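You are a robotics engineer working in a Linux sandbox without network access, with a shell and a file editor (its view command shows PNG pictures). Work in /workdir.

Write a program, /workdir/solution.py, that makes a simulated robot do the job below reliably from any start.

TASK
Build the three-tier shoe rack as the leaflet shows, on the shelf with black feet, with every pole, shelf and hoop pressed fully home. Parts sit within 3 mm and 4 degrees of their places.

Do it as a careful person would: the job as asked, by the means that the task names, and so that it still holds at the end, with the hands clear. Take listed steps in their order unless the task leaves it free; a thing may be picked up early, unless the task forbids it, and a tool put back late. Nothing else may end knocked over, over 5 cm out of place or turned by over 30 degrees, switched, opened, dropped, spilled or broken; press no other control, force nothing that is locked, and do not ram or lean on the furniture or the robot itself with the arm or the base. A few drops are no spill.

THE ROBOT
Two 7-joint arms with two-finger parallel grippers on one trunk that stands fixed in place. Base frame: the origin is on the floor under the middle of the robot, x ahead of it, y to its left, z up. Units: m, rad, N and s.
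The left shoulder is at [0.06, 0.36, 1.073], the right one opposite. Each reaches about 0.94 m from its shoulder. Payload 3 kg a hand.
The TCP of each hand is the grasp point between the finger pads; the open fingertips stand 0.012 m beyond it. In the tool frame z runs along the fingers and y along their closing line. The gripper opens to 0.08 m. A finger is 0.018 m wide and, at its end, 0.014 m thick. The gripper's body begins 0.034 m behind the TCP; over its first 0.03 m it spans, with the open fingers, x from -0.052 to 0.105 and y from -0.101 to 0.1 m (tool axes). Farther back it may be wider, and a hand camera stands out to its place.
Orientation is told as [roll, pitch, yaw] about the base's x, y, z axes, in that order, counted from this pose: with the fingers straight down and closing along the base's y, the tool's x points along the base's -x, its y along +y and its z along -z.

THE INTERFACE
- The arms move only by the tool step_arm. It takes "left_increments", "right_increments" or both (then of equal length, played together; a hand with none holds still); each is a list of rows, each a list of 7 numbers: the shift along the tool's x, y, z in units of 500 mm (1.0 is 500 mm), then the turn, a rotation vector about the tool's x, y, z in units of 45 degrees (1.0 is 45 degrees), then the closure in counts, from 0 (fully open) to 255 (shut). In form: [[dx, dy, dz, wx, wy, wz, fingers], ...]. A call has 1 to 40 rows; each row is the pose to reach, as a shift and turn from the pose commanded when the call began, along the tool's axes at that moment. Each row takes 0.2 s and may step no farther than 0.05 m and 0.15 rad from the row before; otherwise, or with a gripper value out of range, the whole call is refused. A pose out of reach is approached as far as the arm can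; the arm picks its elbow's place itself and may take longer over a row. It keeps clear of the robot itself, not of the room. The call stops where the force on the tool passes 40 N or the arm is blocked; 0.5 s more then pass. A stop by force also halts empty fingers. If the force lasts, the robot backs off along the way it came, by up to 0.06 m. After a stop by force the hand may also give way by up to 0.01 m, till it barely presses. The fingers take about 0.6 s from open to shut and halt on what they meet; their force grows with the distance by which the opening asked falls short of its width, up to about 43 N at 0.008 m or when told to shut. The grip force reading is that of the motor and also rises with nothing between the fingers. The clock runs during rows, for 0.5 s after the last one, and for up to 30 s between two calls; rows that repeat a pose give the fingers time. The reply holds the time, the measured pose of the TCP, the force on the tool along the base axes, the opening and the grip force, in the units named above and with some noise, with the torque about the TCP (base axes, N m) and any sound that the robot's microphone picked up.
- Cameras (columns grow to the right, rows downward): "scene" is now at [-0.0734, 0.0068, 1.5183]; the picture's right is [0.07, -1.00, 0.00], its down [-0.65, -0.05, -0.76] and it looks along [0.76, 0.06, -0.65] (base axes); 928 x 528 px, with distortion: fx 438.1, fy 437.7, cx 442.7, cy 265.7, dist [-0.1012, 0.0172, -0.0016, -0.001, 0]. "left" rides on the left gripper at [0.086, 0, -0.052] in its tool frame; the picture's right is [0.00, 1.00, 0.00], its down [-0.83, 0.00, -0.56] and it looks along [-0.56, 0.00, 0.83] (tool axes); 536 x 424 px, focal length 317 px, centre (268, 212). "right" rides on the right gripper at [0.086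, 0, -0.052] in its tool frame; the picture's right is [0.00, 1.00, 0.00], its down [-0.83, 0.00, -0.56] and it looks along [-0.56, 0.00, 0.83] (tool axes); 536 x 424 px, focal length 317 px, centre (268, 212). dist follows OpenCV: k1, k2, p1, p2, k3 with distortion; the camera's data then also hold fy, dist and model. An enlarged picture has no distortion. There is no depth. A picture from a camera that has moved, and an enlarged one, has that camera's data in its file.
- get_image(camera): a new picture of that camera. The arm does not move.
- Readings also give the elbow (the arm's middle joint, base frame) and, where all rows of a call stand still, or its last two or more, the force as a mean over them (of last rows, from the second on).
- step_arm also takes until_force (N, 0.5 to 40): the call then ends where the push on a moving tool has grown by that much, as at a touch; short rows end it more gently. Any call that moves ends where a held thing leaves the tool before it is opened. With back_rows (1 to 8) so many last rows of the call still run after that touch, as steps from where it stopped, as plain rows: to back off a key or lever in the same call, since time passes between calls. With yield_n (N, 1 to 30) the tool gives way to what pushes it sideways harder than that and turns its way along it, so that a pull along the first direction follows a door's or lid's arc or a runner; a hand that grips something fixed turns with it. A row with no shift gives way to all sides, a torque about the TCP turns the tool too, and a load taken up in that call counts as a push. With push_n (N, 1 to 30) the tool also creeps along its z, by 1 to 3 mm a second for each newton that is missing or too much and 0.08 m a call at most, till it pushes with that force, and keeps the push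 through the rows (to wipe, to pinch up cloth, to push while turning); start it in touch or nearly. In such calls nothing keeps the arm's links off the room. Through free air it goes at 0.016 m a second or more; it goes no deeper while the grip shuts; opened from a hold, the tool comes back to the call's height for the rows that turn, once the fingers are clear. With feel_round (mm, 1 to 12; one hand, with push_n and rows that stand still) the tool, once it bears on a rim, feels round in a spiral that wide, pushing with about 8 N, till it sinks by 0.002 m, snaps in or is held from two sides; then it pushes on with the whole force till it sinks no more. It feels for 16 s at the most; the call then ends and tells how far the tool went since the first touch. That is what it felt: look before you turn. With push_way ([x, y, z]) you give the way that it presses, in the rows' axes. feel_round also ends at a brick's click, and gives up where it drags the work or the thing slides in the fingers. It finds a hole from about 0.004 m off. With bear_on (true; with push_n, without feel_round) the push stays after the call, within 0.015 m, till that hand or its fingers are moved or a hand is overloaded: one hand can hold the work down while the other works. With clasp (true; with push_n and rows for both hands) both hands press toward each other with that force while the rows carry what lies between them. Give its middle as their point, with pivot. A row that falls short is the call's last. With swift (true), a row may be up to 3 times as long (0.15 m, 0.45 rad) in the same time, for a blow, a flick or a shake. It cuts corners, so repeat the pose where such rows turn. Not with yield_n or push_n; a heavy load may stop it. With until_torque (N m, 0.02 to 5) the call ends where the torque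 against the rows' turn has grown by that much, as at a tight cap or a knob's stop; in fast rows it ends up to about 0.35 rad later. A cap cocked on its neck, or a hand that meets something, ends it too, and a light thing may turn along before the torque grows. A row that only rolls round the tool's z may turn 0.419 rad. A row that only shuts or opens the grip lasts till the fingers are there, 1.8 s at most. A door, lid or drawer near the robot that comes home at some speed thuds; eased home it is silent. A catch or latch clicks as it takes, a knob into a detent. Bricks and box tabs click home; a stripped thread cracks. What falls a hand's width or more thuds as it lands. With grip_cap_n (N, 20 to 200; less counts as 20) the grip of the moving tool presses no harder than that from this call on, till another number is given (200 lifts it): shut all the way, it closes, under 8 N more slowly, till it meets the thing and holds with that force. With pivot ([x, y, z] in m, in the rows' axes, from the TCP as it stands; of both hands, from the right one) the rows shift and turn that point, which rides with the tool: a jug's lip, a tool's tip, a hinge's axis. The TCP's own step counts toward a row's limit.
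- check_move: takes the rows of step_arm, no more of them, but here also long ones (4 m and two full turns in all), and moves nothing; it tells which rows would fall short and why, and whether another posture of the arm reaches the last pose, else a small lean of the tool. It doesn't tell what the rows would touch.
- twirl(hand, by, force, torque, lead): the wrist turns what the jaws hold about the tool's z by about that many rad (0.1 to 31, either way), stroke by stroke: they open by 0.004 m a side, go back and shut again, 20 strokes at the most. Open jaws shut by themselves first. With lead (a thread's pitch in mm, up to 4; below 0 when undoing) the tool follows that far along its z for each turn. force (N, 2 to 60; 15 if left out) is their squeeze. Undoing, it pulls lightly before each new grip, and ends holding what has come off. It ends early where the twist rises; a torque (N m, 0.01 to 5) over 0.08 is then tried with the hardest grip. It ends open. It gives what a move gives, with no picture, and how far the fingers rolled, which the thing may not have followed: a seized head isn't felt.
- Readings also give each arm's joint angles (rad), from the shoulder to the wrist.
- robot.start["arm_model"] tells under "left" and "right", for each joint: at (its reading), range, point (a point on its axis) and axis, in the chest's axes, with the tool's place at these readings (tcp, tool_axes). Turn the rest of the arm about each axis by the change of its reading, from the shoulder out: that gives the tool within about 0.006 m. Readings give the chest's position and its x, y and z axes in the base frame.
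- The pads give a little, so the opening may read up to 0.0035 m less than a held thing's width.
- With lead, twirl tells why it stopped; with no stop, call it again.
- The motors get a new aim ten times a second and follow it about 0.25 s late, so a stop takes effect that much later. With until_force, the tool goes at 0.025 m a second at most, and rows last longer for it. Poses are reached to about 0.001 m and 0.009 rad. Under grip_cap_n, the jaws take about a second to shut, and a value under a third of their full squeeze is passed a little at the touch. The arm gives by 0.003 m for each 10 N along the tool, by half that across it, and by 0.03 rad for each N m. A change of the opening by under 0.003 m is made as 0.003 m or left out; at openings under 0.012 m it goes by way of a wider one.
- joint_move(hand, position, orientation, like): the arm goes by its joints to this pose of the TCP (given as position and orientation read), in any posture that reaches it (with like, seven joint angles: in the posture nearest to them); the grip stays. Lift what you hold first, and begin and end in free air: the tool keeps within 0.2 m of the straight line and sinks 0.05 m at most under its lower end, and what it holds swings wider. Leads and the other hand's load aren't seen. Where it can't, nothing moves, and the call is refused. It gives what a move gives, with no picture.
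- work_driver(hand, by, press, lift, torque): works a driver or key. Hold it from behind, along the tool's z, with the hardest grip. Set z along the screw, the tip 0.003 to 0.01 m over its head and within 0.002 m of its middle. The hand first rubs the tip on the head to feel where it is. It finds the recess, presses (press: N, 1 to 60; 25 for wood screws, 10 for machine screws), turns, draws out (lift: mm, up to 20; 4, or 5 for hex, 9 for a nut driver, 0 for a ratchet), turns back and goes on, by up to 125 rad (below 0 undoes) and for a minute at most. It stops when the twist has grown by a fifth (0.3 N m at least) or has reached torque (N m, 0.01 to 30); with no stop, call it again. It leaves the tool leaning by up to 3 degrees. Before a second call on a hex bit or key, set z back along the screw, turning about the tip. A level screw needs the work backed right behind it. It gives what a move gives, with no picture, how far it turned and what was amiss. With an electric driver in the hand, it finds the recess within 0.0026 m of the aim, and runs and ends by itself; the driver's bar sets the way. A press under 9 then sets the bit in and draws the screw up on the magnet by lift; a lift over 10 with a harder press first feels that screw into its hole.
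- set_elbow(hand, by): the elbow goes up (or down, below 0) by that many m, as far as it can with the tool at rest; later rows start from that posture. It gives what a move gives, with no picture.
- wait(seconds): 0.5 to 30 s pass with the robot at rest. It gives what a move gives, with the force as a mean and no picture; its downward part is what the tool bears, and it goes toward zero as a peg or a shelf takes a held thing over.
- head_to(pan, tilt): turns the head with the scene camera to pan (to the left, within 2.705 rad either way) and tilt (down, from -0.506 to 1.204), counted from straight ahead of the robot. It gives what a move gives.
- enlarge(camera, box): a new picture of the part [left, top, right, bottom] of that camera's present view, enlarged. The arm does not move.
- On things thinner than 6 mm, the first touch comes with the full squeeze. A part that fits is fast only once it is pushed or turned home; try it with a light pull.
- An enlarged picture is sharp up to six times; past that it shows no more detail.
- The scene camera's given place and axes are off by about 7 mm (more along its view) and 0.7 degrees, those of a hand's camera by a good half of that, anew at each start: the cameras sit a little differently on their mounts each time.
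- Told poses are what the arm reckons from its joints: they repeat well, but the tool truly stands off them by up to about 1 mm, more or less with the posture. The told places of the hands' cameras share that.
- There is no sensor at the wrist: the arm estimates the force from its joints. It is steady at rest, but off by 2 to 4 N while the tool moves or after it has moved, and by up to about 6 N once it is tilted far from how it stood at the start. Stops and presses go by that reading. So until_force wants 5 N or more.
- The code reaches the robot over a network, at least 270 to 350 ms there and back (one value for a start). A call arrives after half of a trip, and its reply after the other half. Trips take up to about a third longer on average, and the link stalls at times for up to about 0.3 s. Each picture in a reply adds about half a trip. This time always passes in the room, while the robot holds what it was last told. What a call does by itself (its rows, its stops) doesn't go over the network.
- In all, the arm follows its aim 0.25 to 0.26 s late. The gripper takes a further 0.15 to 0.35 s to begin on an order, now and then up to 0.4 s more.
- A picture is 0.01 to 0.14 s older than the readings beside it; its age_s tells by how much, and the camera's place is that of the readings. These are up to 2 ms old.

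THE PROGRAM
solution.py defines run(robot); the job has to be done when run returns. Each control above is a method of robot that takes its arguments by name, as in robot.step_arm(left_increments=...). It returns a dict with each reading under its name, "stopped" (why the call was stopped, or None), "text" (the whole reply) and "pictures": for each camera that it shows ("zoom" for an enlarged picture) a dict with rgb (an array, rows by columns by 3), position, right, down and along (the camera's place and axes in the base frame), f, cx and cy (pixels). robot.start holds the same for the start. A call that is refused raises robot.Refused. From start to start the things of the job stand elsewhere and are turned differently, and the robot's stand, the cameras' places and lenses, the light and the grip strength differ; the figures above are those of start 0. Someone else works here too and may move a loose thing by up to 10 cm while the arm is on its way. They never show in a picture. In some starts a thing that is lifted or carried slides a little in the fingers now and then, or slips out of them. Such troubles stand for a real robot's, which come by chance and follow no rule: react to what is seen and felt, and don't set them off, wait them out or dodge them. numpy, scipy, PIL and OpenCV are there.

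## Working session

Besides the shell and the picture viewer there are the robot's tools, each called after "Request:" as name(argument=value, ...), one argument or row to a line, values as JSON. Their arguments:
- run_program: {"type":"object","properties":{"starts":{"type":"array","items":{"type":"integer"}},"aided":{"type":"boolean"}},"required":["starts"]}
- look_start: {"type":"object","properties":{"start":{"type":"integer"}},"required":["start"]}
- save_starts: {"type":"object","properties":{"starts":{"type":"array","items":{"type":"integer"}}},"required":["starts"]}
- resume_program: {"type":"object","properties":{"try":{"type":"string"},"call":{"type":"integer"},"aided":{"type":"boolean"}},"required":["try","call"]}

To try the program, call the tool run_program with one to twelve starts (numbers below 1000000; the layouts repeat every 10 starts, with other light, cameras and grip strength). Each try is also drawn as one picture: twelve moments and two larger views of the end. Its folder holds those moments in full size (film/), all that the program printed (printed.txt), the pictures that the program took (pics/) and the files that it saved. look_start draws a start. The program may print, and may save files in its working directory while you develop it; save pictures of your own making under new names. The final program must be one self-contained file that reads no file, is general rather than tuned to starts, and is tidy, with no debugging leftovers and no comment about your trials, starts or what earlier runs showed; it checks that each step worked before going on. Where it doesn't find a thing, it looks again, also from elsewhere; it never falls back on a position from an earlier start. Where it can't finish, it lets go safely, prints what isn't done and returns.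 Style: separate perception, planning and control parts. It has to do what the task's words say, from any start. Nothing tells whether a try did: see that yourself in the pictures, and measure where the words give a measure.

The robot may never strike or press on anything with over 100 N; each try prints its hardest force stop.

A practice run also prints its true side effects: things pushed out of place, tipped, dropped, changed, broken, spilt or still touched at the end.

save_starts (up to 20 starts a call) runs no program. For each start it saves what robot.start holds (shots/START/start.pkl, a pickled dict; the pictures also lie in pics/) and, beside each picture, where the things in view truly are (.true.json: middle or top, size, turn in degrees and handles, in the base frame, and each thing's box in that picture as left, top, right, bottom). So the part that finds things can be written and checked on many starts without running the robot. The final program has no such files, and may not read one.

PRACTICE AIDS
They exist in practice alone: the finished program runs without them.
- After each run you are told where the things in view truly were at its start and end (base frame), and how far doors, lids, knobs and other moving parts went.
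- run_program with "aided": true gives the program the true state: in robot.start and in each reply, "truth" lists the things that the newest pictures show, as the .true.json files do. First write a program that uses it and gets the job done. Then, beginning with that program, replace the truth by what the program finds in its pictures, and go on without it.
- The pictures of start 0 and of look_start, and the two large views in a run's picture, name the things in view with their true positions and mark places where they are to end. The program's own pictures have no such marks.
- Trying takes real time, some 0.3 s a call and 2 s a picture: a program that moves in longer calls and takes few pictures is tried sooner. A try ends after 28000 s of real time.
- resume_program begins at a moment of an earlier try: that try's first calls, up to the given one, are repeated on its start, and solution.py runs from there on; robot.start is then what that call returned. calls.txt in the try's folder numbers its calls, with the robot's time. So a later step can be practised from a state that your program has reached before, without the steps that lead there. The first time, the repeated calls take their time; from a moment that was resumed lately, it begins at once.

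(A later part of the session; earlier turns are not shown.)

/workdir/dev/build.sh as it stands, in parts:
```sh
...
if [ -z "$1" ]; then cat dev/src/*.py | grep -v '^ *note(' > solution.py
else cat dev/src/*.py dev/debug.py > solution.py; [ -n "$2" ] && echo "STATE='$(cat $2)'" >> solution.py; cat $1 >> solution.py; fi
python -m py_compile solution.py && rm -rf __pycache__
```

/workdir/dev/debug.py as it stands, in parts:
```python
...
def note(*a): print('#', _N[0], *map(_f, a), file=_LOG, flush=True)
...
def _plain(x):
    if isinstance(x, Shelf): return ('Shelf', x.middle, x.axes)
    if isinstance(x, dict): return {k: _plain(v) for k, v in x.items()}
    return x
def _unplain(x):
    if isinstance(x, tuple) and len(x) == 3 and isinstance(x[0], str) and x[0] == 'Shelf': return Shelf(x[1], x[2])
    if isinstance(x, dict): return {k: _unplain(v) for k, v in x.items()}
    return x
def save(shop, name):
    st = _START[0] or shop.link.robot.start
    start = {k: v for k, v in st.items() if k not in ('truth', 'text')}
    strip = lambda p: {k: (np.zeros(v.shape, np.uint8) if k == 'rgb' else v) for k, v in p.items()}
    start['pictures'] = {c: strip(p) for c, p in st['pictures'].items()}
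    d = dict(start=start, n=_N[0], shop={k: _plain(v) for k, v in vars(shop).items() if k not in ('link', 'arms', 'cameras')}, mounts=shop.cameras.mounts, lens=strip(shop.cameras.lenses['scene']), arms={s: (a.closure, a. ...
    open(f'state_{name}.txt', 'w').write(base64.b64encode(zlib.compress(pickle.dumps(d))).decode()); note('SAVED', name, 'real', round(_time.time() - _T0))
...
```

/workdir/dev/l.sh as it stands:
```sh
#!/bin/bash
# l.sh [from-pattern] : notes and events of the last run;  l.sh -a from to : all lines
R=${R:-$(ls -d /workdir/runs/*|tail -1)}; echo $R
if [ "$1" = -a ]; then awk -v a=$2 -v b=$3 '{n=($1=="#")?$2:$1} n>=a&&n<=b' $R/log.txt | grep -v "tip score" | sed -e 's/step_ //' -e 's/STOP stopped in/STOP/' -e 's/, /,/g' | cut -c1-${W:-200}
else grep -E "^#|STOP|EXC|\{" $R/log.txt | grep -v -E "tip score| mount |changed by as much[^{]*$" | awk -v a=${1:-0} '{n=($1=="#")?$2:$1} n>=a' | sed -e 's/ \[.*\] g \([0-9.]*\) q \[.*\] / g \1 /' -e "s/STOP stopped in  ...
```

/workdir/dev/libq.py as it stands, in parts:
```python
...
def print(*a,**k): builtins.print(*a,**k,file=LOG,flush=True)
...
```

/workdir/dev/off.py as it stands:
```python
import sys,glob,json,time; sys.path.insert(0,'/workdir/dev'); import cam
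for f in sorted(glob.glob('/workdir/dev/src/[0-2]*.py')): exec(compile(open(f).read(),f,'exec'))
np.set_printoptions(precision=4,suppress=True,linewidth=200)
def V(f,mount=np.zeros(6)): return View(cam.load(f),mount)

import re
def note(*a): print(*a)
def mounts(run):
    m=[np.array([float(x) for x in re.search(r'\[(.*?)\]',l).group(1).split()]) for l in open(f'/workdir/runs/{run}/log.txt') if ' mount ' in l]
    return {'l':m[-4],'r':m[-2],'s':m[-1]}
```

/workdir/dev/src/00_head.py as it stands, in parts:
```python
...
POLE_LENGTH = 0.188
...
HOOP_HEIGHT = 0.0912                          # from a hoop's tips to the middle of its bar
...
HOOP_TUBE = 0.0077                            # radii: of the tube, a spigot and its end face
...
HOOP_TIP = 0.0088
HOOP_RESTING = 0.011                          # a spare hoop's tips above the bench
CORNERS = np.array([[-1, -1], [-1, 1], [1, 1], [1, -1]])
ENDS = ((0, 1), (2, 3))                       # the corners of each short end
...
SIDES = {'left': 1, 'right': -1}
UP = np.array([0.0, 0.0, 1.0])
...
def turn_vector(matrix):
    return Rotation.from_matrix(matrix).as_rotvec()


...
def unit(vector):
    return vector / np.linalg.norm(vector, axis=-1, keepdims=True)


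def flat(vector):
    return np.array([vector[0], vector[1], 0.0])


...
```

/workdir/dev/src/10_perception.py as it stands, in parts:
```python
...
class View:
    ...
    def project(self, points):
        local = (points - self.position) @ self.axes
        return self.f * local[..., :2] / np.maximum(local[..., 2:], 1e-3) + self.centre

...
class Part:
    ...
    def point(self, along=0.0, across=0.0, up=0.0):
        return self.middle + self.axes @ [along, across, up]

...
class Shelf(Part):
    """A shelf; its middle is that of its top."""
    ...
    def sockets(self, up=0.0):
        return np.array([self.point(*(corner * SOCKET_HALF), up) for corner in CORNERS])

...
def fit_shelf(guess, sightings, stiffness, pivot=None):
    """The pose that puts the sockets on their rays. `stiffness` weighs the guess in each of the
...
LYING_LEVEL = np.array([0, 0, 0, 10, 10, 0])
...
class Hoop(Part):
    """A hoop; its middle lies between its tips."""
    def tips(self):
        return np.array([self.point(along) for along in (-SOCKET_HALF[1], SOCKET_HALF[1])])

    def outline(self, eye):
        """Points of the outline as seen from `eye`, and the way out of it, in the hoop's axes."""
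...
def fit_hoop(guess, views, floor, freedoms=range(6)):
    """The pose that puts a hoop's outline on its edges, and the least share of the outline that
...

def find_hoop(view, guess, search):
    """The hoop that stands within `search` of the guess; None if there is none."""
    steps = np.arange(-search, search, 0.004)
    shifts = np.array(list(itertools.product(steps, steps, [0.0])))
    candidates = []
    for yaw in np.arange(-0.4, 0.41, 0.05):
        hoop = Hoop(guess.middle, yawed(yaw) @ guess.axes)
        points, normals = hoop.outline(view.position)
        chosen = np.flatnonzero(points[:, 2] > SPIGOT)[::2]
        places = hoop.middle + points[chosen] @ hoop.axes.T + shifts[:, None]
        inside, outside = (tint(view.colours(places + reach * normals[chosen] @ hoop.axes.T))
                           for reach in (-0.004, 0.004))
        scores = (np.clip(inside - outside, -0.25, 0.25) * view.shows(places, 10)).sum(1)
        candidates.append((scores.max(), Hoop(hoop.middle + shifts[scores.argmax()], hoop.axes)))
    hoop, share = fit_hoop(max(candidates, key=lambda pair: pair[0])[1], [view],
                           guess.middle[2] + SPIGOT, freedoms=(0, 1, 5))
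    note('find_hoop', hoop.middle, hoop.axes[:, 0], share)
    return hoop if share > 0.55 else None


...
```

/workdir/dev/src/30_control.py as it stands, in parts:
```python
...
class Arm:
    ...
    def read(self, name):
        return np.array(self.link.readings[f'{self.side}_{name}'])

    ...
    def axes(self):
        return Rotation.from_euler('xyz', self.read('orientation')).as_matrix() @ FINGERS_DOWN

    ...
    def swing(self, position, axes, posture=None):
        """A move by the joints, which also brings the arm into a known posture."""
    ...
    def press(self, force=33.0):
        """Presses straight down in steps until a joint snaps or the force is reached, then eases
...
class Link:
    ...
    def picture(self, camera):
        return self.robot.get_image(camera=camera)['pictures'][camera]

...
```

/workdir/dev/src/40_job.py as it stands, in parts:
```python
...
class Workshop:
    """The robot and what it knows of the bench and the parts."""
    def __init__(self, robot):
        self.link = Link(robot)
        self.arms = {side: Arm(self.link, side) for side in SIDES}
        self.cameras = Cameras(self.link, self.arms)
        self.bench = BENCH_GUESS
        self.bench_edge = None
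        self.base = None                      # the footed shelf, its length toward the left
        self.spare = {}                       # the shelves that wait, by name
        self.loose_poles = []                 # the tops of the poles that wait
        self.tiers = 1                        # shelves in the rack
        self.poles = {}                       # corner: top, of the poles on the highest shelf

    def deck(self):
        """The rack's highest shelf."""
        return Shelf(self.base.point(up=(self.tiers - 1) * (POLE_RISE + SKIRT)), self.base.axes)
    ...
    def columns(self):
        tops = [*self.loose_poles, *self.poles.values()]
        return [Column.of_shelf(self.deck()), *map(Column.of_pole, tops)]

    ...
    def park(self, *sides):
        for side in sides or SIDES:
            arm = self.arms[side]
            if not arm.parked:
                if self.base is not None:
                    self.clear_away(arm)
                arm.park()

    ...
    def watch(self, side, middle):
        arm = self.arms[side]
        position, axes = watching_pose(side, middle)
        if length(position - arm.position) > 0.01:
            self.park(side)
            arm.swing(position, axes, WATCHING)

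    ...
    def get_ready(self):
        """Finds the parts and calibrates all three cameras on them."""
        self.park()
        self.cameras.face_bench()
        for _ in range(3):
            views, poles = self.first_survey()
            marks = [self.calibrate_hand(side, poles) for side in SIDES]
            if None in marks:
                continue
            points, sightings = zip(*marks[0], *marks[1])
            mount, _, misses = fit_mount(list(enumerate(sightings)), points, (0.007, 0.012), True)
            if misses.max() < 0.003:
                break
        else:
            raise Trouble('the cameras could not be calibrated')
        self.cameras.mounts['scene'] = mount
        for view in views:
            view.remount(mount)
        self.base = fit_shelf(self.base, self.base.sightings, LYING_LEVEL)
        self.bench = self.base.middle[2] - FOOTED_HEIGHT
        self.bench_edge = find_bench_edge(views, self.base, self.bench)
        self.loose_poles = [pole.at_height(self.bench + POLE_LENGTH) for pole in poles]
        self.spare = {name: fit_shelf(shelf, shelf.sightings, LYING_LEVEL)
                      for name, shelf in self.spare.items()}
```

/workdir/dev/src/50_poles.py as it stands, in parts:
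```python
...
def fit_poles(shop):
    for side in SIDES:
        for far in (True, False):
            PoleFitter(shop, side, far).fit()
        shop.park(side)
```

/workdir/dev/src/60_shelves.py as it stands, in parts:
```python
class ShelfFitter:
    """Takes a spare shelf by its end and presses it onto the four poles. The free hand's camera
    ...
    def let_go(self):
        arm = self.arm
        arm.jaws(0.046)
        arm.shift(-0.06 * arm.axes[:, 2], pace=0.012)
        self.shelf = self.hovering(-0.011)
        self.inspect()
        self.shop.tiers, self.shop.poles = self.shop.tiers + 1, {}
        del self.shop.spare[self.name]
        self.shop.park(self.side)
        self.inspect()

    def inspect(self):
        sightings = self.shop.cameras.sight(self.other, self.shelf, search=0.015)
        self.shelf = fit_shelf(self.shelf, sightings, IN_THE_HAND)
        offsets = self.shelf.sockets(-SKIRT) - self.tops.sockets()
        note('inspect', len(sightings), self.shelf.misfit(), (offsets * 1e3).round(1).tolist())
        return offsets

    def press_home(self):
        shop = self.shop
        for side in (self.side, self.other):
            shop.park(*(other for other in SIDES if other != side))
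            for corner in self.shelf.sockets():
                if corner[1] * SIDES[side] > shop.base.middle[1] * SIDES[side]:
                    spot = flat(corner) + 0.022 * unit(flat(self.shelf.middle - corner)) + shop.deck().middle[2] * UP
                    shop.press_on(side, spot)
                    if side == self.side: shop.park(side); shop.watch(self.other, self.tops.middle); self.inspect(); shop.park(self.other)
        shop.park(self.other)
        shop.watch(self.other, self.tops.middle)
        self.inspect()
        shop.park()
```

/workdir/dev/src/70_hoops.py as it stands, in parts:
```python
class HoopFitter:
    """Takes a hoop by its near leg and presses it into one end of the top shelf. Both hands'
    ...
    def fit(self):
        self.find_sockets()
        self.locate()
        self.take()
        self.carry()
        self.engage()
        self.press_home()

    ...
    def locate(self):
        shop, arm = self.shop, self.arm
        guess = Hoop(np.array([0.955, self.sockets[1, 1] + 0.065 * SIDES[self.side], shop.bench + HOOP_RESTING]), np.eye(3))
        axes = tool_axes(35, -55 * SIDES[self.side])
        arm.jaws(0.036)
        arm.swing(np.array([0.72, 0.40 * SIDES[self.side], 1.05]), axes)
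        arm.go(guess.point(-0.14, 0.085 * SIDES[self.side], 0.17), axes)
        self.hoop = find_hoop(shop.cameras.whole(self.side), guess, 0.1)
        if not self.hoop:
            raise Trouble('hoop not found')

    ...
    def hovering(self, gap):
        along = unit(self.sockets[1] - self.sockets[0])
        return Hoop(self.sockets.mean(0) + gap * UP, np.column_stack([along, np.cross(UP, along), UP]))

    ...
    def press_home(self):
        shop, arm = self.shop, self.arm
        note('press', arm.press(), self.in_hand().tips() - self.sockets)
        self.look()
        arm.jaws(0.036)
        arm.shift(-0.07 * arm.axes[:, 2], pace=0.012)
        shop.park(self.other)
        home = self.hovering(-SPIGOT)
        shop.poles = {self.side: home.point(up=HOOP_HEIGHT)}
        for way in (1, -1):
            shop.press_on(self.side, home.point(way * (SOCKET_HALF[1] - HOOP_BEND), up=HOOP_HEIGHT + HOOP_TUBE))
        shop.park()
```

```bash
cd /workdir; ls runs; ls runs/032_start4 runs/032_start4/pics | head -80; R=runs/032_start4 dev/l.sh 560 | head -60; cat dev/t10.py dev/mont.py dev/cam.py
```

```text
002_start1
003_start2
004_start5
005_start3
006_start3
007_start4
008_start4
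009_start0
009_start1
009_start11
009_start2
009_start3
009_start4
009_start5
009_start7
010_start4
011_start4
012_start1
012_start7
013_start4
014_start4
015_start4
016_start4
017_start4
018_start4
019_start4
020_start4
021_start4
022_start4
023_start4
024_start4
025_start4
026_start4
027_start4
028_start4
029_start4
030_start4
031_start4
032_start4
033_start4
034_start4
035_start4
036_start4
runs/032_start4:
calls.txt
film
film.png
log.txt
pics
printed.txt
solution.py
state_hoop1.txt
state_hoop2.txt

runs/032_start4/pics:
565_zoom.json
565_zoom.png
566_zoom.json
566_zoom.png
570_left.json
570_left.png
573_left.json
573_left.png
582_left.json
582_left.png
583_zoom.json
583_zoom.png
585_left.json
585_left.png
586_zoom.json
586_zoom.png
590_left.json
590_left.png
591_zoom.json
591_zoom.png
599_left.json
599_left.png
600_zoom.json
600_zoom.png
633_zoom.json
633_zoom.png
634_zoom.json
634_zoom.png
638_right.json
638_right.png
640_right.json
640_right.png
650_right.json
650_right.png
651_zoom.json
651_zoom.png
654_right.json
654_right.png
655_zoom.json
655_zoom.png
658_right.json
658_right.png
659_zoom.json
659_zoom.png
667_right.json
667_right.png
668_zoom.json
668_zoom.png
runs/032_start4
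# 566 press_on False -0.0024
# 569 SAVED hoop1 real 172
# 572 deck [ 0.7601 -0.0321  1.1633] [-0.0114  0.9999  0.    ] 2 0.0002
# 576 find_hoop [ 0.959  -0.3346  0.7513] [ 0.9995 -0.0326  0.    ] 0.6429
# 576 hoop grip [ 0.8698 -0.3334  0.8043] [ 0.3442  0.4589 -0.8192] 0.0225
# 578 find_hoop [ 0.9662 -0.3318  0.7513] [ 0.9987 -0.0502  0.    ] 0.6607
# 589    anchor (1.0000 0.8583)
# 589    anchor (1.0000 0.8500)
# 589 look 0.7683 ((-8.5000 -12.3000 32.6000) (-8.8000 -3.1000 32.7000)) [-28.5  -1.3  63.5]
# 592    anchor (1.0000 0.8333)
# 592    anchor (0.7250 0.8000)
# 592 look 0.7439 ((-0.1000 -0.2000 13.9000) (-0.1000 -0.1000 13.8000)) [-3.1  0.6 11.8]
# 596    anchor (0.5417 0.4583)
# 596    anchor (0.4583 0.7417)
# 596 look 0.6750 ((1.6000 -0.3000 -11.4000) (1.5000 -0.4000 -5.6000)) [ -1.5 -32.9  10.9]
603 step_ r 1012.8 g 0.0125 STOP stopped in row 1 (right hand): the force on the tool passed its limit at 41 N (the readings are from after the 
# 603 press (False 1.2014) [[ 0.0028 -0.0006 -0.0174]
# 605    anchor (0.4583 None)
# 605    anchor (None 0.5750)
# 605 look 0.6991 ((2.3000 -1.6000 -17.0000) (2.2000 -1.4000 -11.3000)) [-11.9 -32.7  12.5]
618 step_ r 1037.5 g 0.0  {'heard': 'snap'}
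# 619 press_on True -0.0017
# 632 press_on False -0.0024
# 635 SAVED hoop2 real 362
exec(open('/workdir/dev/off.py').read())
from PIL import Image
m=mounts('016_start4')
def rows(P):
    H,B,r,rc,rt,re,ze,L=P
    out=[]
    for tag,(low,high,rad) in enumerate(((0.004,0.013,rt),(0.018,0.0221,rc),(0.031,0.056,r))):
        out+=[(L,0,z,0,0,1,rad) for z in np.arange(low,high,0.002)]
    out+=[(L-B*(1-np.cos(a)),0,H-B+B*np.sin(a),-np.sin(a),0,np.cos(a),r) for a in np.linspace(0,np.pi/2,16)]
    out+=[(x,0,H,-1,0,0,r) for x in np.arange(0.003,0.055,0.005)]
    out=np.array(out); return np.vstack([out,out*[-1,1,1,-1,1,1,1]])
def outline(P,eye,tips=True):
    S=rows(P); c,t,r=S[:,:3],S[:,3:6],S[:,6:]
    to=eye-c; to-=t*(to*t).sum(1,keepdims=True); cos=r/np.linalg.norm(to,axis=1,keepdims=True); to=unit(to)
    N=[cos*to+s*np.sqrt(1-cos**2)*np.cross(t,to) for s in (1,-1)]; X=[c+r*n for n in N]
    if tips:
      for s in (-1,1):
        tip=np.array([s*P[7],0,P[6]]); b=np.arctan2(eye[1],eye[0]-tip[0])+np.linspace(-.9,.9,12)
        rad=np.column_stack([circle_points(b),0*b]); x=tip+P[5]*rad
        N.append(unit(np.cross(eye-x,np.cross(UP,rad)))); X.append(x)
        N[-1]*=np.sign(-N[-1][:,2:])
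    return np.vstack(X),np.vstack(N)
def edges(v,X,N,search):
    px=np.linalg.norm(X-v.position,axis=1)/v.f
    g=np.maximum(px,0.00015)[:,None]
    off=np.linspace(-search,search,81)[None]
    def samp(o):
        p=X[:,None]+N[:,None]*o[...,None]; return cv2.remap(img,np.float32(v.project(p)),None,cv2.INTER_LINEAR),v.shows(p)
    img=cv2.GaussianBlur(v.rgb,(0,0),0.7)
    tint=lambda a: np.log((a[...,0]+8)/(a[...,1]+8))
    step=tint(samp(off-3*g)[0])-tint(samp(off+3*g)[0])
    sc=np.linalg.norm(samp(off-g)[0]-samp(off+g)[0],axis=-1)*np.clip(step-0.05,0,0.2)*samp(off+3*g)[1]*samp(off-3*g)[1]
    k=sc.argmax(1); good=(sc.max(1)>1.0)&(k>0)&(k<80)
    return off[0,k],good
P0=np.array([0.0905,0.032,0.008,0.0115,0.0099,0.009,0.0,0.088])
D='/workdir/runs/030_start4/pics/'
sets=[('block',[('029','567_zoom','l'),('029','570_zoom','l'),('029','574_zoom','l'),('030','570_left','l'),('030','574_left','l')],np.array([.955,.27,.752]),False),
      ('hover',[('030','591_left','l'),('030','593_zoom','r'),('030','594_zoom','r'),('030','595_zoom','l'),('030','596_zoom','l')],np.array([.759,.208,1.1755]),True)]
views=[[V(f'/workdir/runs/{r}_start4/pics/{f}.png',m[c]) for r,f,c in s[1]] for s in sets]
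x=np.r_[P0,np.zeros(15)]
def pose(x,i): return sets[i][2]+x[8+6*i:11+6*i],turn(x[11+6*i:14+6*i])
for search in (0.005,0.003,0.0015,0.001,0.001):
    obs=[]
    for i in range(2):
        for j,v in enumerate(views[i]):
            c,R=pose(x,i); c=c+(x[20:] if sets[i][1][j][2]=='r' else 0); eye=(v.position-c)@R
            X,N=outline(x[:8],eye,sets[i][3]); X=c+X@R.T; N=N@R.T
            o,good=edges(v,X,N,search)
            if i==0: good&=X[:,2]>0.769
            obs.append((i,j,eye,X+N*o[:,None],N,good))
    def res(x,split=False):
        out=[]
        for i,j,eye,E,N,good in obs:
            c,R=pose(x,i); c=c+(x[20:] if sets[i][1][j][2]=='r' else 0)
            X,_=outline(x[:8],eye,sets[i][3]); out.append((((c+X@R.T)-E)*N).sum(1)[good])
        return out if split else np.concatenate(out+[(x[:8]-P0)*[.01,.01,.01,.01,.01,.01,.01,100],x[20:]*.1])
    x=least_squares(res,x,loss='cauchy',f_scale=0.0002,x_scale=0.001).x
    print(search,(x[:8]*1e3).round(2),(x[8:]*1e3).round(1)); print('   ',[(len(r),round(np.median(np.abs(r))*1e3,2)) for r in res(x,True)])
out=[]
for (i,j,eye,E,N,good) in obs:
    v=views[i][j]; im=cv2.resize(np.uint8(v.rgb),None,fx=1,fy=1)
    c,R=pose(x,i); c=c+(x[20:] if sets[i][1][j][2]=='r' else 0); X,_=outline(x[:8],eye,sets[i][3]); X=c+X@R.T
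    for p,g in zip(v.project(X),good): cv2.circle(im,tuple(np.int32(np.clip(p,-999,9999)*16)),20,(0,255,0) if g else (0,0,255),-1,cv2.LINE_AA,4)
    out.append(im)
Image.fromarray(np.vstack([np.hstack([out[0],out[5],out[6]]),np.hstack([out[7],out[8],out[9]])])).save('/tmp/m.png')
import sys
from PIL import Image, ImageDraw
# usage: mont.py out cols scale files...
out,cols,sc=sys.argv[1],int(sys.argv[2]),float(sys.argv[3]); fs=sys.argv[4:]
ims=[Image.open(f).convert('RGB') for f in fs]; ims=[i.resize((int(i.width*sc),int(i.height*sc)),Image.LANCZOS) for i in ims]
w=max(i.width for i in ims); h=max(i.height for i in ims)
W=Image.new('RGB',(w*cols,h*((len(ims)+cols-1)//cols)))
for k,i in enumerate(ims):
    ImageDraw.Draw(i).text((3,3),fs[k].split('/')[-1],fill=(255,0,255)); W.paste(i,((k%cols)*w,(k//cols)*h))
W.save(out)
import numpy as np, json, cv2
from PIL import Image
def load(path):
    d=json.load(open(path.replace('.png','.json'))); d={k:(np.array(v) if isinstance(v,list) else v) for k,v in d.items()}
    d['rgb']=np.array(Image.open(path).convert('RGB')); return d
def ray(p,uv):
    uv=np.atleast_2d(np.array(uv,float))
    K=np.array([[p['f'],0,p['cx']],[0,p.get('fy',p['f']),p['cy']],[0,0,1]])
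    n=cv2.undistortPoints(uv[:,None,:],K,np.array(p.get('dist',np.zeros(5)),float))[:,0]
    return n[:,:1]*p['right']+n[:,1:]*p['down']+p['along']
def onz(p,uv,z):
    r=ray(p,uv); return p['position']+r*((z-p['position'][2])/r[:,2:])
def proj(p,X):
    X=np.atleast_2d(X)-p['position']; c=np.c_[X@p['right'],X@p['down'],X@p['along']]
    K=np.array([[p['f'],0,p['cx']],[0,p.get('fy',p['f']),p['cy']],[0,0,1]])
    return cv2.projectPoints(c,np.zeros(3),np.zeros(3),K,np.array(p.get('dist',np.zeros(5)),float))[0][:,0]
```

```bash
cd /workdir; P=runs/032_start4/pics; python dev/mont.py /tmp/m.png 2 1 $P/570_left.png $P/573_left.png $P/638_right.png $P/640_right.png; cat $P/638_right.json; ls shots; cat shots/4/pics/*scene.true.json | head -c 2500
```

```text
{"position": [0.7571, -0.5042, 0.9151], "right": [-0.8203, 0.5719, 0.0011], "down": [0.2026, 0.2888, 0.9357], "along": [0.5348, 0.7678, -0.3528], "f": 316.6, "cx": 268.0, "cy": 212.0, "age_s": 0.115}0
1
10
11
12
13
14
15
16
17
18
19
2
3
4
5
6
7
8
9
{"time_s": 0.0, "things": [{"name": "footed shelf", "centre": [0.765, -0.035, 0.76], "size": [0.508, 0.203, 0.039], "yaw": -90.0, "tilt": 0, "foot_top_z": [0.74, 0.779], "box": [382, 236, 591, 311]}, {"name": "grid shelf", "centre": [0.85, 0.422, 0.787], "size": [0.505, 0.2, 0.036], "yaw": 0.0, "tilt": 0, "foot_top_z": [0.769, 0.805], "box": [248, 184, 374, 304]}, {"name": "wood-topped shelf", "centre": [0.85, -0.492, 0.788], "size": [0.505, 0.2, 0.039], "yaw": 0.0, "tilt": 0, "foot_top_z": [0.769, 0.808], "box": [607, 215, 730, 332]}, {"name": "copper pole", "centre": [0.63, 0.27, 0.834], "size": [0.023, 0.022, 0.188], "yaw": -90.0, "tilt": 0, "foot_top_z": [0.74, 0.928], "box": [341, 242, 360, 301]}, {"name": "copper pole", "centre": [0.685, 0.27, 0.834], "size": [0.023, 0.022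, 0.188], "yaw": -90.0, "tilt": 0, "foot_top_z": [0.74, 0.928], "box": [348, 227, 366, 285]}, {"name": "copper pole", "centre": [0.74, 0.27, 0.834], "size": [0.023, 0.022, 0.188], "yaw": -90.0, "tilt": 0, "foot_top_z": [0.74, 0.928], "box": [354, 213, 370, 270]}, {"name": "copper pole", "centre": [0.795, 0.27, 0.834], "size": [0.023, 0.022, 0.188], "yaw": -90.0, "tilt": 0, "foot_top_z": [0.74, 0.928], "box": [359, 203, 375, 256]}, {"name": "copper pole", "centre": [0.63, -0.34, 0.834], "size": [0.023, 0.022, 0.188], "yaw": -90.0, "tilt": 0, "foot_top_z": [0.74, 0.928], "box": [611, 260, 642, 319]}, {"name": "copper pole", "centre": [0.685, -0.34, 0.834], "size": [0.023, 0.022, 0.188], "yaw": -90.0, "tilt": 0, "foot_top_z": [0.74, 0.928], "box": [607, 243, 635, 302]}, {"name": "copper pole", "centre": [0.74, -0.34, 0.834], "size": [0.023, 0.022, 0.188], "yaw": -90.0, "tilt": 0, "foot_top_z": [0.74, 0.928], "box": [602, 229, 628, 286]}, {"name": "copper pole", "centre": [0.795, -0.34, 0.834], "size": [0.023, 0.022, 0.188], "yaw": -90.0, "tilt": 0, "foot_top_z": [0.74, 0.928], "box": [598, 215, 624, 271]}, {"name": "copper hoop", "centre": [0.955, 0.27, 0.802], "size": [0.023, 0.2, 0.101], "yaw": -90.0, "tilt": 0, "foot_top_z": [0.752, 0.853], "box": [372, 186, 392, 239]}, {"name": "copper hoop", "centre": [0.955, -0.34, 0.802], "size": [0.023, 0.2, 0.101], "yaw": -90.0, "tilt": 0, "foot_top_z": [0.752, 0.853], "box": [594, 214, 606, 253]}, {"name": "drying block", "centre": [0.835, -0.34, 0.754], "size": [0.042, 0.47, 0.028], "yaw": -90.0, "tilt": 0, "foot_top_z": [0.74, 0.768], "box": [577, 213, 627, 334]}, {"name": "drying rest", "centre": [0.85, -0.492, 0.762], "size": [0.208, 0.32
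```

View /tmp/m.png

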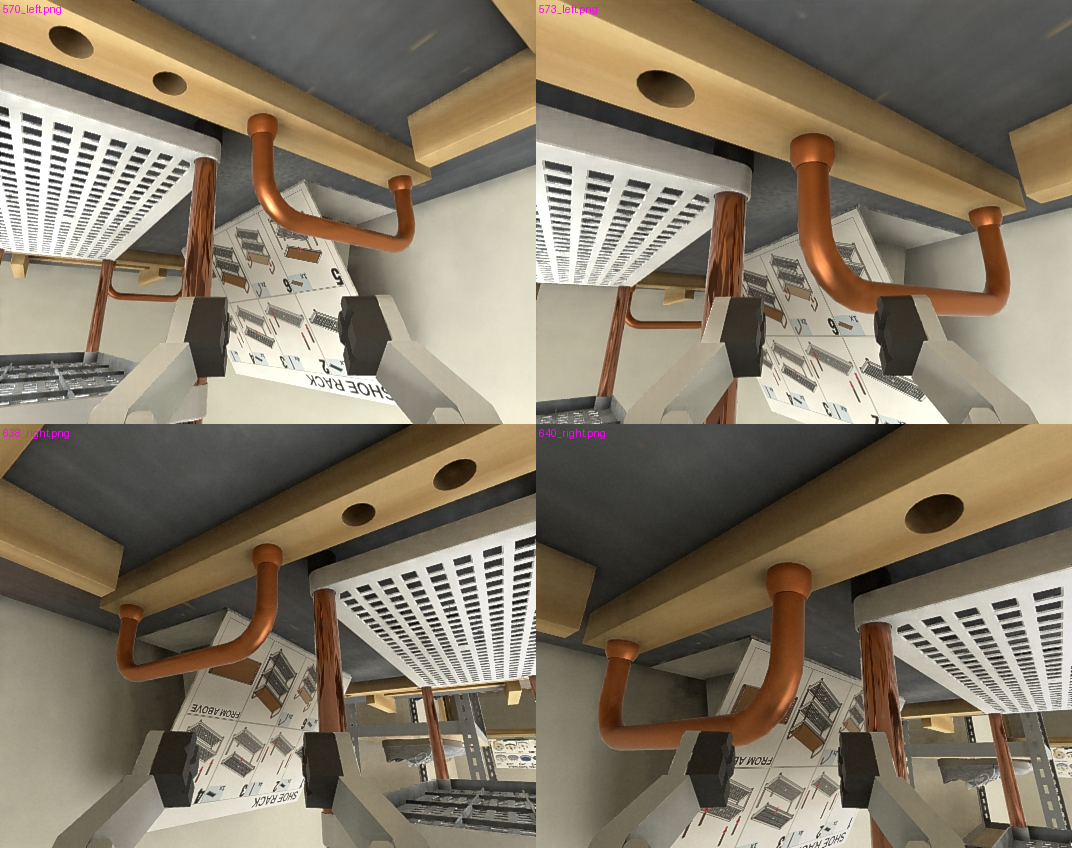

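```bash
cd /workdir; cat > dev/t12.py <<'E'
exec(open('/workdir/dev/off.py').read())
from PIL import Image
m=mounts('016_start4'); print(m)
out=[]
for f,c,y in (('570_left','l',.27),('573_left','l',.27),('638_right','r',-.34),('640_right','r',-.34)):
    v=V(f'/workdir/runs/032_start4/pics/{f}.png',m[c])
    true=Hoop(np.array([.955,y,.752]),np.eye(3))
    h=find_hoop(v,true,0.03)
    h6,s=fit_hoop(h,[v],.768); print('  6dof',h6.middle,turn_vector(h6.axes),s)
    im=cv2.resize(np.uint8(v.rgb),None,fx=1.5,fy=1.5)
    for hh,col in ((true,(0,255,0)),(h,(0,0,255))):
        X,_=hh.outline(v.position); X=hh.middle+X@hh.axes.T
        for p in v.project(X): cv2.circle(im,tuple(np.int32(np.clip((p+.5)*1.5-.5,-999,9999)*16)),16,col,-1,cv2.LINE_AA,4)
    out.append(im[100:520])
Image.fromarray(np.vstack([np.hstack(out[:2]),np.hstack(out[2:])])).save('/tmp/m.png')
E
python dev/t12.py; grep -i -A30 "truly" runs/032_start4/printed.txt | head
```

```text
{'l': array([-0.0048,  0.0037, -0.0012, -0.0015,  0.0002,  0.008 ]), 'r': array([ 0.0062, -0.0011, -0.0082,  0.0032, -0.0003, -0.0045]), 's': array([-0.0021,  0.0023,  0.0083,  0.0107,  0.0041, -0.0107])}
find_hoop [0.9538 0.2711 0.752 ] [ 1.     -0.0037  0.    ] 0.9017857142857143
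  6dof [0.9574 0.2671 0.7504] [-0.0118 -0.0013  0.0117] 0.9375
find_hoop [0.951  0.2733 0.752 ] [ 0.9999 -0.017   0.    ] 0.8392857142857143
  6dof [0.9544 0.2703 0.751 ] [-0.0013  0.0037 -0.0007] 0.9285714285714286
find_hoop [ 0.9571 -0.3361  0.752 ] [ 0.9996 -0.0269  0.    ] 0.7142857142857143
  6dof [ 0.9502 -0.3422  0.7555] [0.0076 0.0017 0.0035] 0.8214285714285714
find_hoop [ 0.9644 -0.3332  0.752 ] [ 0.9991 -0.0414  0.    ] 0.6964285714285714
  6dof [ 0.9519 -0.3412  0.7539] [0.0061 0.0066 0.0066] 0.7678571428571429
```

View /tmp/m.png

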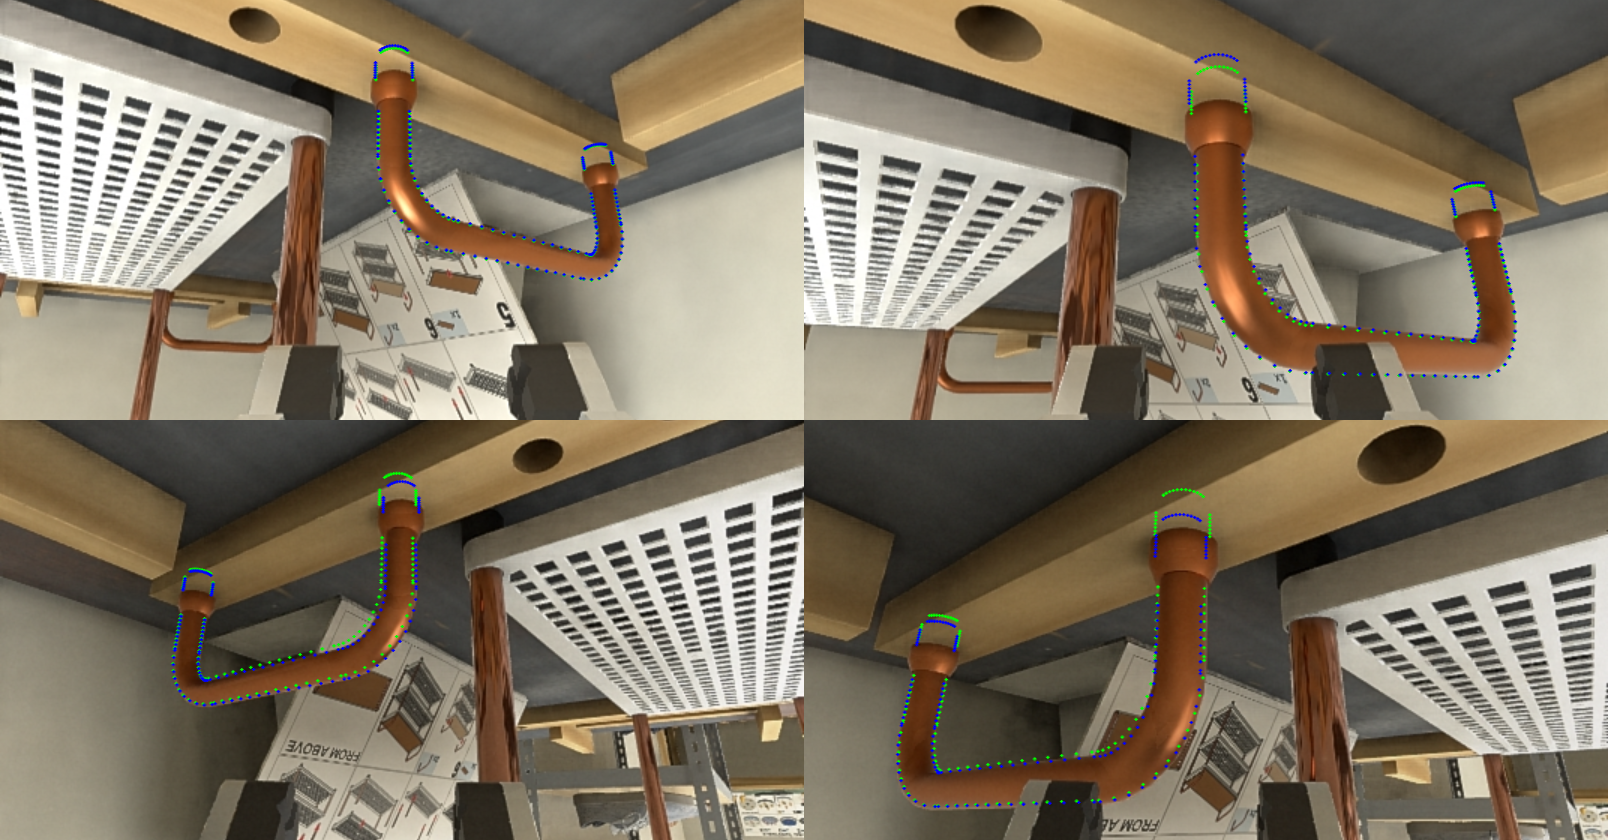

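```bash
cd /workdir; cat > dev/t12.py <<'E'
exec(open('/workdir/dev/off.py').read())
m=mounts('016_start4')
for fs,c,y in ((('570_left','573_left'),'l',.27),(('638_right','640_right'),'r',-.34)):
    vs=[V(f'/workdir/runs/032_start4/pics/{f}.png',m[c]) for f in fs]
    true=Hoop(np.array([.957,y+.003,.752]),np.eye(3))
    for views in (vs[:1],vs[1:],vs):
        h,s=fit_hoop(true,views,.768,(0,1,2,5)); print(c,len(views),(h.tips()[0]-[.867,y,.752])*1e3,turn_vector(h.axes),s)
E
python dev/t12.py; R=runs/027_start4 W=330 dev/l.sh 150 | grep -E "inspect|press_on|tops|# [0-9]+ (top|press) "
```

```text
l 1 [ 0.6563 -1.0582 -1.0077] [0.     0.     0.0048] 0.9553571428571429
l 1 [ 0.5931 -0.7877 -1.0999] [0.     0.     0.0037] 0.9375
l 2 [ 0.8689 -1.237  -1.1437] [0.     0.     0.0055] 0.9375
r 1 [-4.7203 -2.8928  3.3488] [0.     0.     0.0037] 0.8035714285714286
r 1 [-2.2527 -1.5391  1.6865] [0.     0.     0.0046] 0.7678571428571429
r 2 [-1.4595  1.0058  1.7282] [ 0.      0.     -0.0087] 0.6160714285714286
# 158 tops [-0.0029  0.004   0.0016] ([-0.5 -0.2] [0.6 0. ] [0.2 0. ] [-0.1  0.2]) (0.9667 1.0000 0.9250 1.0000)
# 189 inspect 4 0.0001 ((0.0000 -0.9000 5.4000) (0.0000 -0.7000 4.9000) (0.6000 -0.7000 3.0000) (0.6000 -0.9000 3.4000))
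# 193 inspect 4 0.0001 ((0.1000 -1.0000 5.3000) (0.1000 -0.8000 4.9000) (0.7000 -0.8000 2.9000) (0.7000 -1.0000 3.3000))
# 207 press_on False 0.0003
# 213 inspect 4 0.0001 ((0.6000 -1.7000 0.9000) (0.6000 -1.5000 3.7000) (1.0000 -1.5000 6.0000) (1.0000 -1.7000 3.2000))
# 227 press_on False -0.0004
# 233 inspect 4 0.0001 ((-0.1000 -2.1000 1.0000) (-0.1000 -1.6000 0.5000) (1.2000 -1.6000 2.7000) (1.2000 -2.1000 3.2000))
# 247 press_on False -0.0005
# 259 press_on False -0.0008
# 265 inspect 4 0.0001 ((-0.2000 -1.4000 1.0000) (-0.2000 -0.7000 0.6000) (1.9000 -0.7000 -1.6000) (1.9000 -1.4000 -1.3000))
# 288 press True [0.0003 0.0001 0.1706]
# 291 top (0.9333 0.0095 [0.0006 0.0003 0.    ])
# 313 press True [-0.0004 -0.0007  0.1709]
# 316 top (1.0000 0.0094 [-0.0023  0.0002  0.    ])
# 341 press True [-0.0011 -0.0002  0.1707]
# 344 top (0.9750 0.0098 [0.     0.0005 0.    ])
# 365 press True [-0.0001 -0.0002  0.1706]
# 368 top (0.9333 0.0097 [-0.0035  0.001   0.    ])
# 386 tops [-0.003   0.0024 -0.0008] ([0.4 0.1] [-0.4  0. ] [ 0.  -0.1] [ 0. -0.]) (1.0000 1.0000 0.8750 1.0000)
# 423 inspect 4 0.0001 ((0.2000 0.5000 4.2000) (0.2000 0.4000 4.4000) (-0.1000 0.4000 4.4000) (-0.1000 0.5000 4.2000))
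# 427 inspect 4 0.0001 ((0.4000 0.3000 4.2000) (0.4000 0.2000 4.2000) (-0.0000 0.2000 4.0000) (-0.0000 0.3000 3.9000))
# 442 press_on False 0.0024
# 448 inspect 4 0.0000 ((-0.9000 0.6000 -0.4000) (-0.8000 0.6000 2.9000) (-0.6000 0.6000 6.3000) (-0.6000 0.5000 3.0000))
# 460 press_on False 0.0017
# 466 inspect 4 0.0001 ((0.0000 0.3000 -0.6000) (0.0000 0.1000 -0.4000) (-0.6000 0.1000 3.3000) (-0.6000 0.3000 3.2000))
# 481 press_on False 0.0018
# 496 press_on False 0.0017
# 502 inspect 4 0.0000 ((0.8000 -0.8000 -0.6000) (0.9000 -1.3000 -0.2000) (-0.7000 -1.3000 -0.5000) (-0.7000 -0.8000 -0.8000))
```

```bash
cd /workdir; python - <<'E'
import re
p='dev/src/10_perception.py'; s=open(p).read()
s=s.replace("freedoms=(0, 1, 5))","freedoms=(0, 1, 2, 5))"); open(p,'w').write(s)
p='dev/src/00_head.py'; s=open(p).read()
s=s.replace("HOOP_RESTING = 0.011                          # a spare hoop's tips above the bench\n","HOOP_RESTING = 0.012                          # a spare hoop's tips above the bench\nHOOP_BEHIND = 0.16                            # its middle beyond the last pole of its block\n"); open(p,'w').write(s)
p='dev/src/40_job.py'; s=open(p).read()
s=s.replace("""        self.poles = {}                       # corner: top, of the poles on the highest shelf
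""","""        self.poles = {}                       # corner: top, of the poles on the highest shelf
        self.loose_hoops = {}                 # side: where a hoop should wait
        self.hoops = []                       # the hoops on the rack
""")
s=s.replace("""        tops = [*self.loose_poles, *self.poles.values()]
""","""        tops = [*self.loose_poles, *self.poles.values(),
                *(tip + (HOOP_HEIGHT + HOOP_TUBE) * UP for hoop in self.hoops for tip in hoop.tips())]
""")
s=s.replace("""        self.spare = {name: fit_shelf(shelf, shelf.sightings, LYING_LEVEL)
                      for name, shelf in self.spare.items()}
""","""        self.spare = {name: fit_shelf(shelf, shelf.sightings, LYING_LEVEL)
                      for name, shelf in self.spare.items()}
        self.loose_hoops = {side: hoop_behind([top for top in self.loose_poles if top[1] * sign > 0])
                            for side, sign in SIDES.items()}
""")
open(p,'w').write(s)
p='dev/src/10_perception.py'; s=open(p).read()
s=s.replace('''def find_hoop(view''','''def hoop_behind(tops):
    """Where to look for a hoop: it shares its block with a row of poles."""
    first, *_, last = sorted(tops, key=lambda top: top[0])
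    along = unit(flat(last - first))
    return Hoop(last + HOOP_BEHIND * along + (HOOP_RESTING - POLE_LENGTH) * UP,
                np.column_stack([along, np.cross(UP, along), UP]))


def find_hoop(view''')
open(p,'w').write(s)
p='dev/src/60_shelves.py'; s=open(p).read()
s=s.replace("                    if side == self.side: shop.park(side); shop.watch(self.other, self.tops.middle); self.inspect(); shop.park(self.other)\n","")
s=s.replace("""        self.shelf = self.hovering(-0.011)
        self.inspect()
""","""        self.shelf = self.hovering(-0.011)
""")
open(p,'w').write(s)
p='dev/src/70_hoops.py'; s=open(p).read()
s=s.replace("""        guess = Hoop(np.array([0.955, self.sockets[1, 1] + 0.065 * SIDES[self.side], shop.bench + HOOP_RESTING]), np.eye(3))
""","""        guess = shop.loose_hoops[self.side]
""")
s=s.replace("""        arm.swing(np.array([0.72, 0.40 * SIDES[self.side], 1.05]), axes)
""","""        arm.swing(guess.point(-0.235, 0.11 * SIDES[self.side], 0.3), axes)
""")
s=s.replace("arm.press(),","arm.press(25),")
s=s.replace("        shop.poles = {self.side: home.point(up=HOOP_HEIGHT)}\n","        shop.hoops.append(home)\n")
open(p,'w').write(s)
p='dev/debug.py'; s=open(p).read()
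s=s.replace("    if isinstance(x, Shelf): return ('Shelf', x.middle, x.axes)\n","    if isinstance(x, Part): return (type(x).__name__, x.middle, x.axes)\n    if isinstance(x, list): return [_plain(v) for v in x]\n")
s=s.replace("isinstance(x[0], str) and x[0] == 'Shelf': return Shelf(x[1], x[2])\n","isinstance(x[0], str) and x[0] in ('Shelf', 'Hoop'): return globals()[x[0]](x[1], x[2])\n    if isinstance(x, list): return [_unplain(v) for v in x]\n")
s+='''
_TRUE = {}
def _truth(reply):
    things = reply.get('truth') or []
    if isinstance(things, dict): things = things.get('things', [])
    for t in things:
        if 'centre' not in t: continue
        c = np.array(t['centre']); known = _TRUE.setdefault(t['name'], [])
        state = np.r_[c, t.get('yaw', 0) * 0.0005 * ('pole' not in t['name']), t.get('tilt', 0) * 0.0005]
        if not known or min(np.abs(state - k).max() for k in known) > 0.0015:
            if _N[0] > 0: print('T', _N[0], t['name'], t['centre'], t.get('yaw'), t.get('tilt'), file=_LOG, flush=True)
            known.append(state)
class Spy:
    def __init__(self, robot): self._r = robot; self.start = robot.start; self.Refused = robot.Refused; _truth(robot.start)
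    def __getattr__(self, name):
        def f(**k):
            r = getattr(self._r, name)(**k); _truth(r); return r
        return f
'''
open(p,'w').write(s)
E
cat > dev/m1.py <<'E'
def run(robot):
    shop = Workshop(Spy(robot))
    try:
        shop.get_ready(); save(shop, 'ready')
        fit_poles(shop); save(shop, 'poles1')
        ShelfFitter(shop, 'grid').fit(); save(shop, 'shelf1')
        fit_poles(shop); save(shop, 'poles2')
        ShelfFitter(shop, 'wood-topped').fit(); save(shop, 'shelf2')
        for side in SIDES: HoopFitter(shop, side).fit(); save(shop, 'hoop' + side)
        shop.link.picture('scene')
    except Exception as e:
        note('FAILED', traceback.format_exc()[-600:]); print('FAILED', _N[0], repr(e))
        for c in ('scene', 'left', 'right'): shop.link.picture(c)
E
dev/build.sh dev/m1.py
```

```text
(no output)
```

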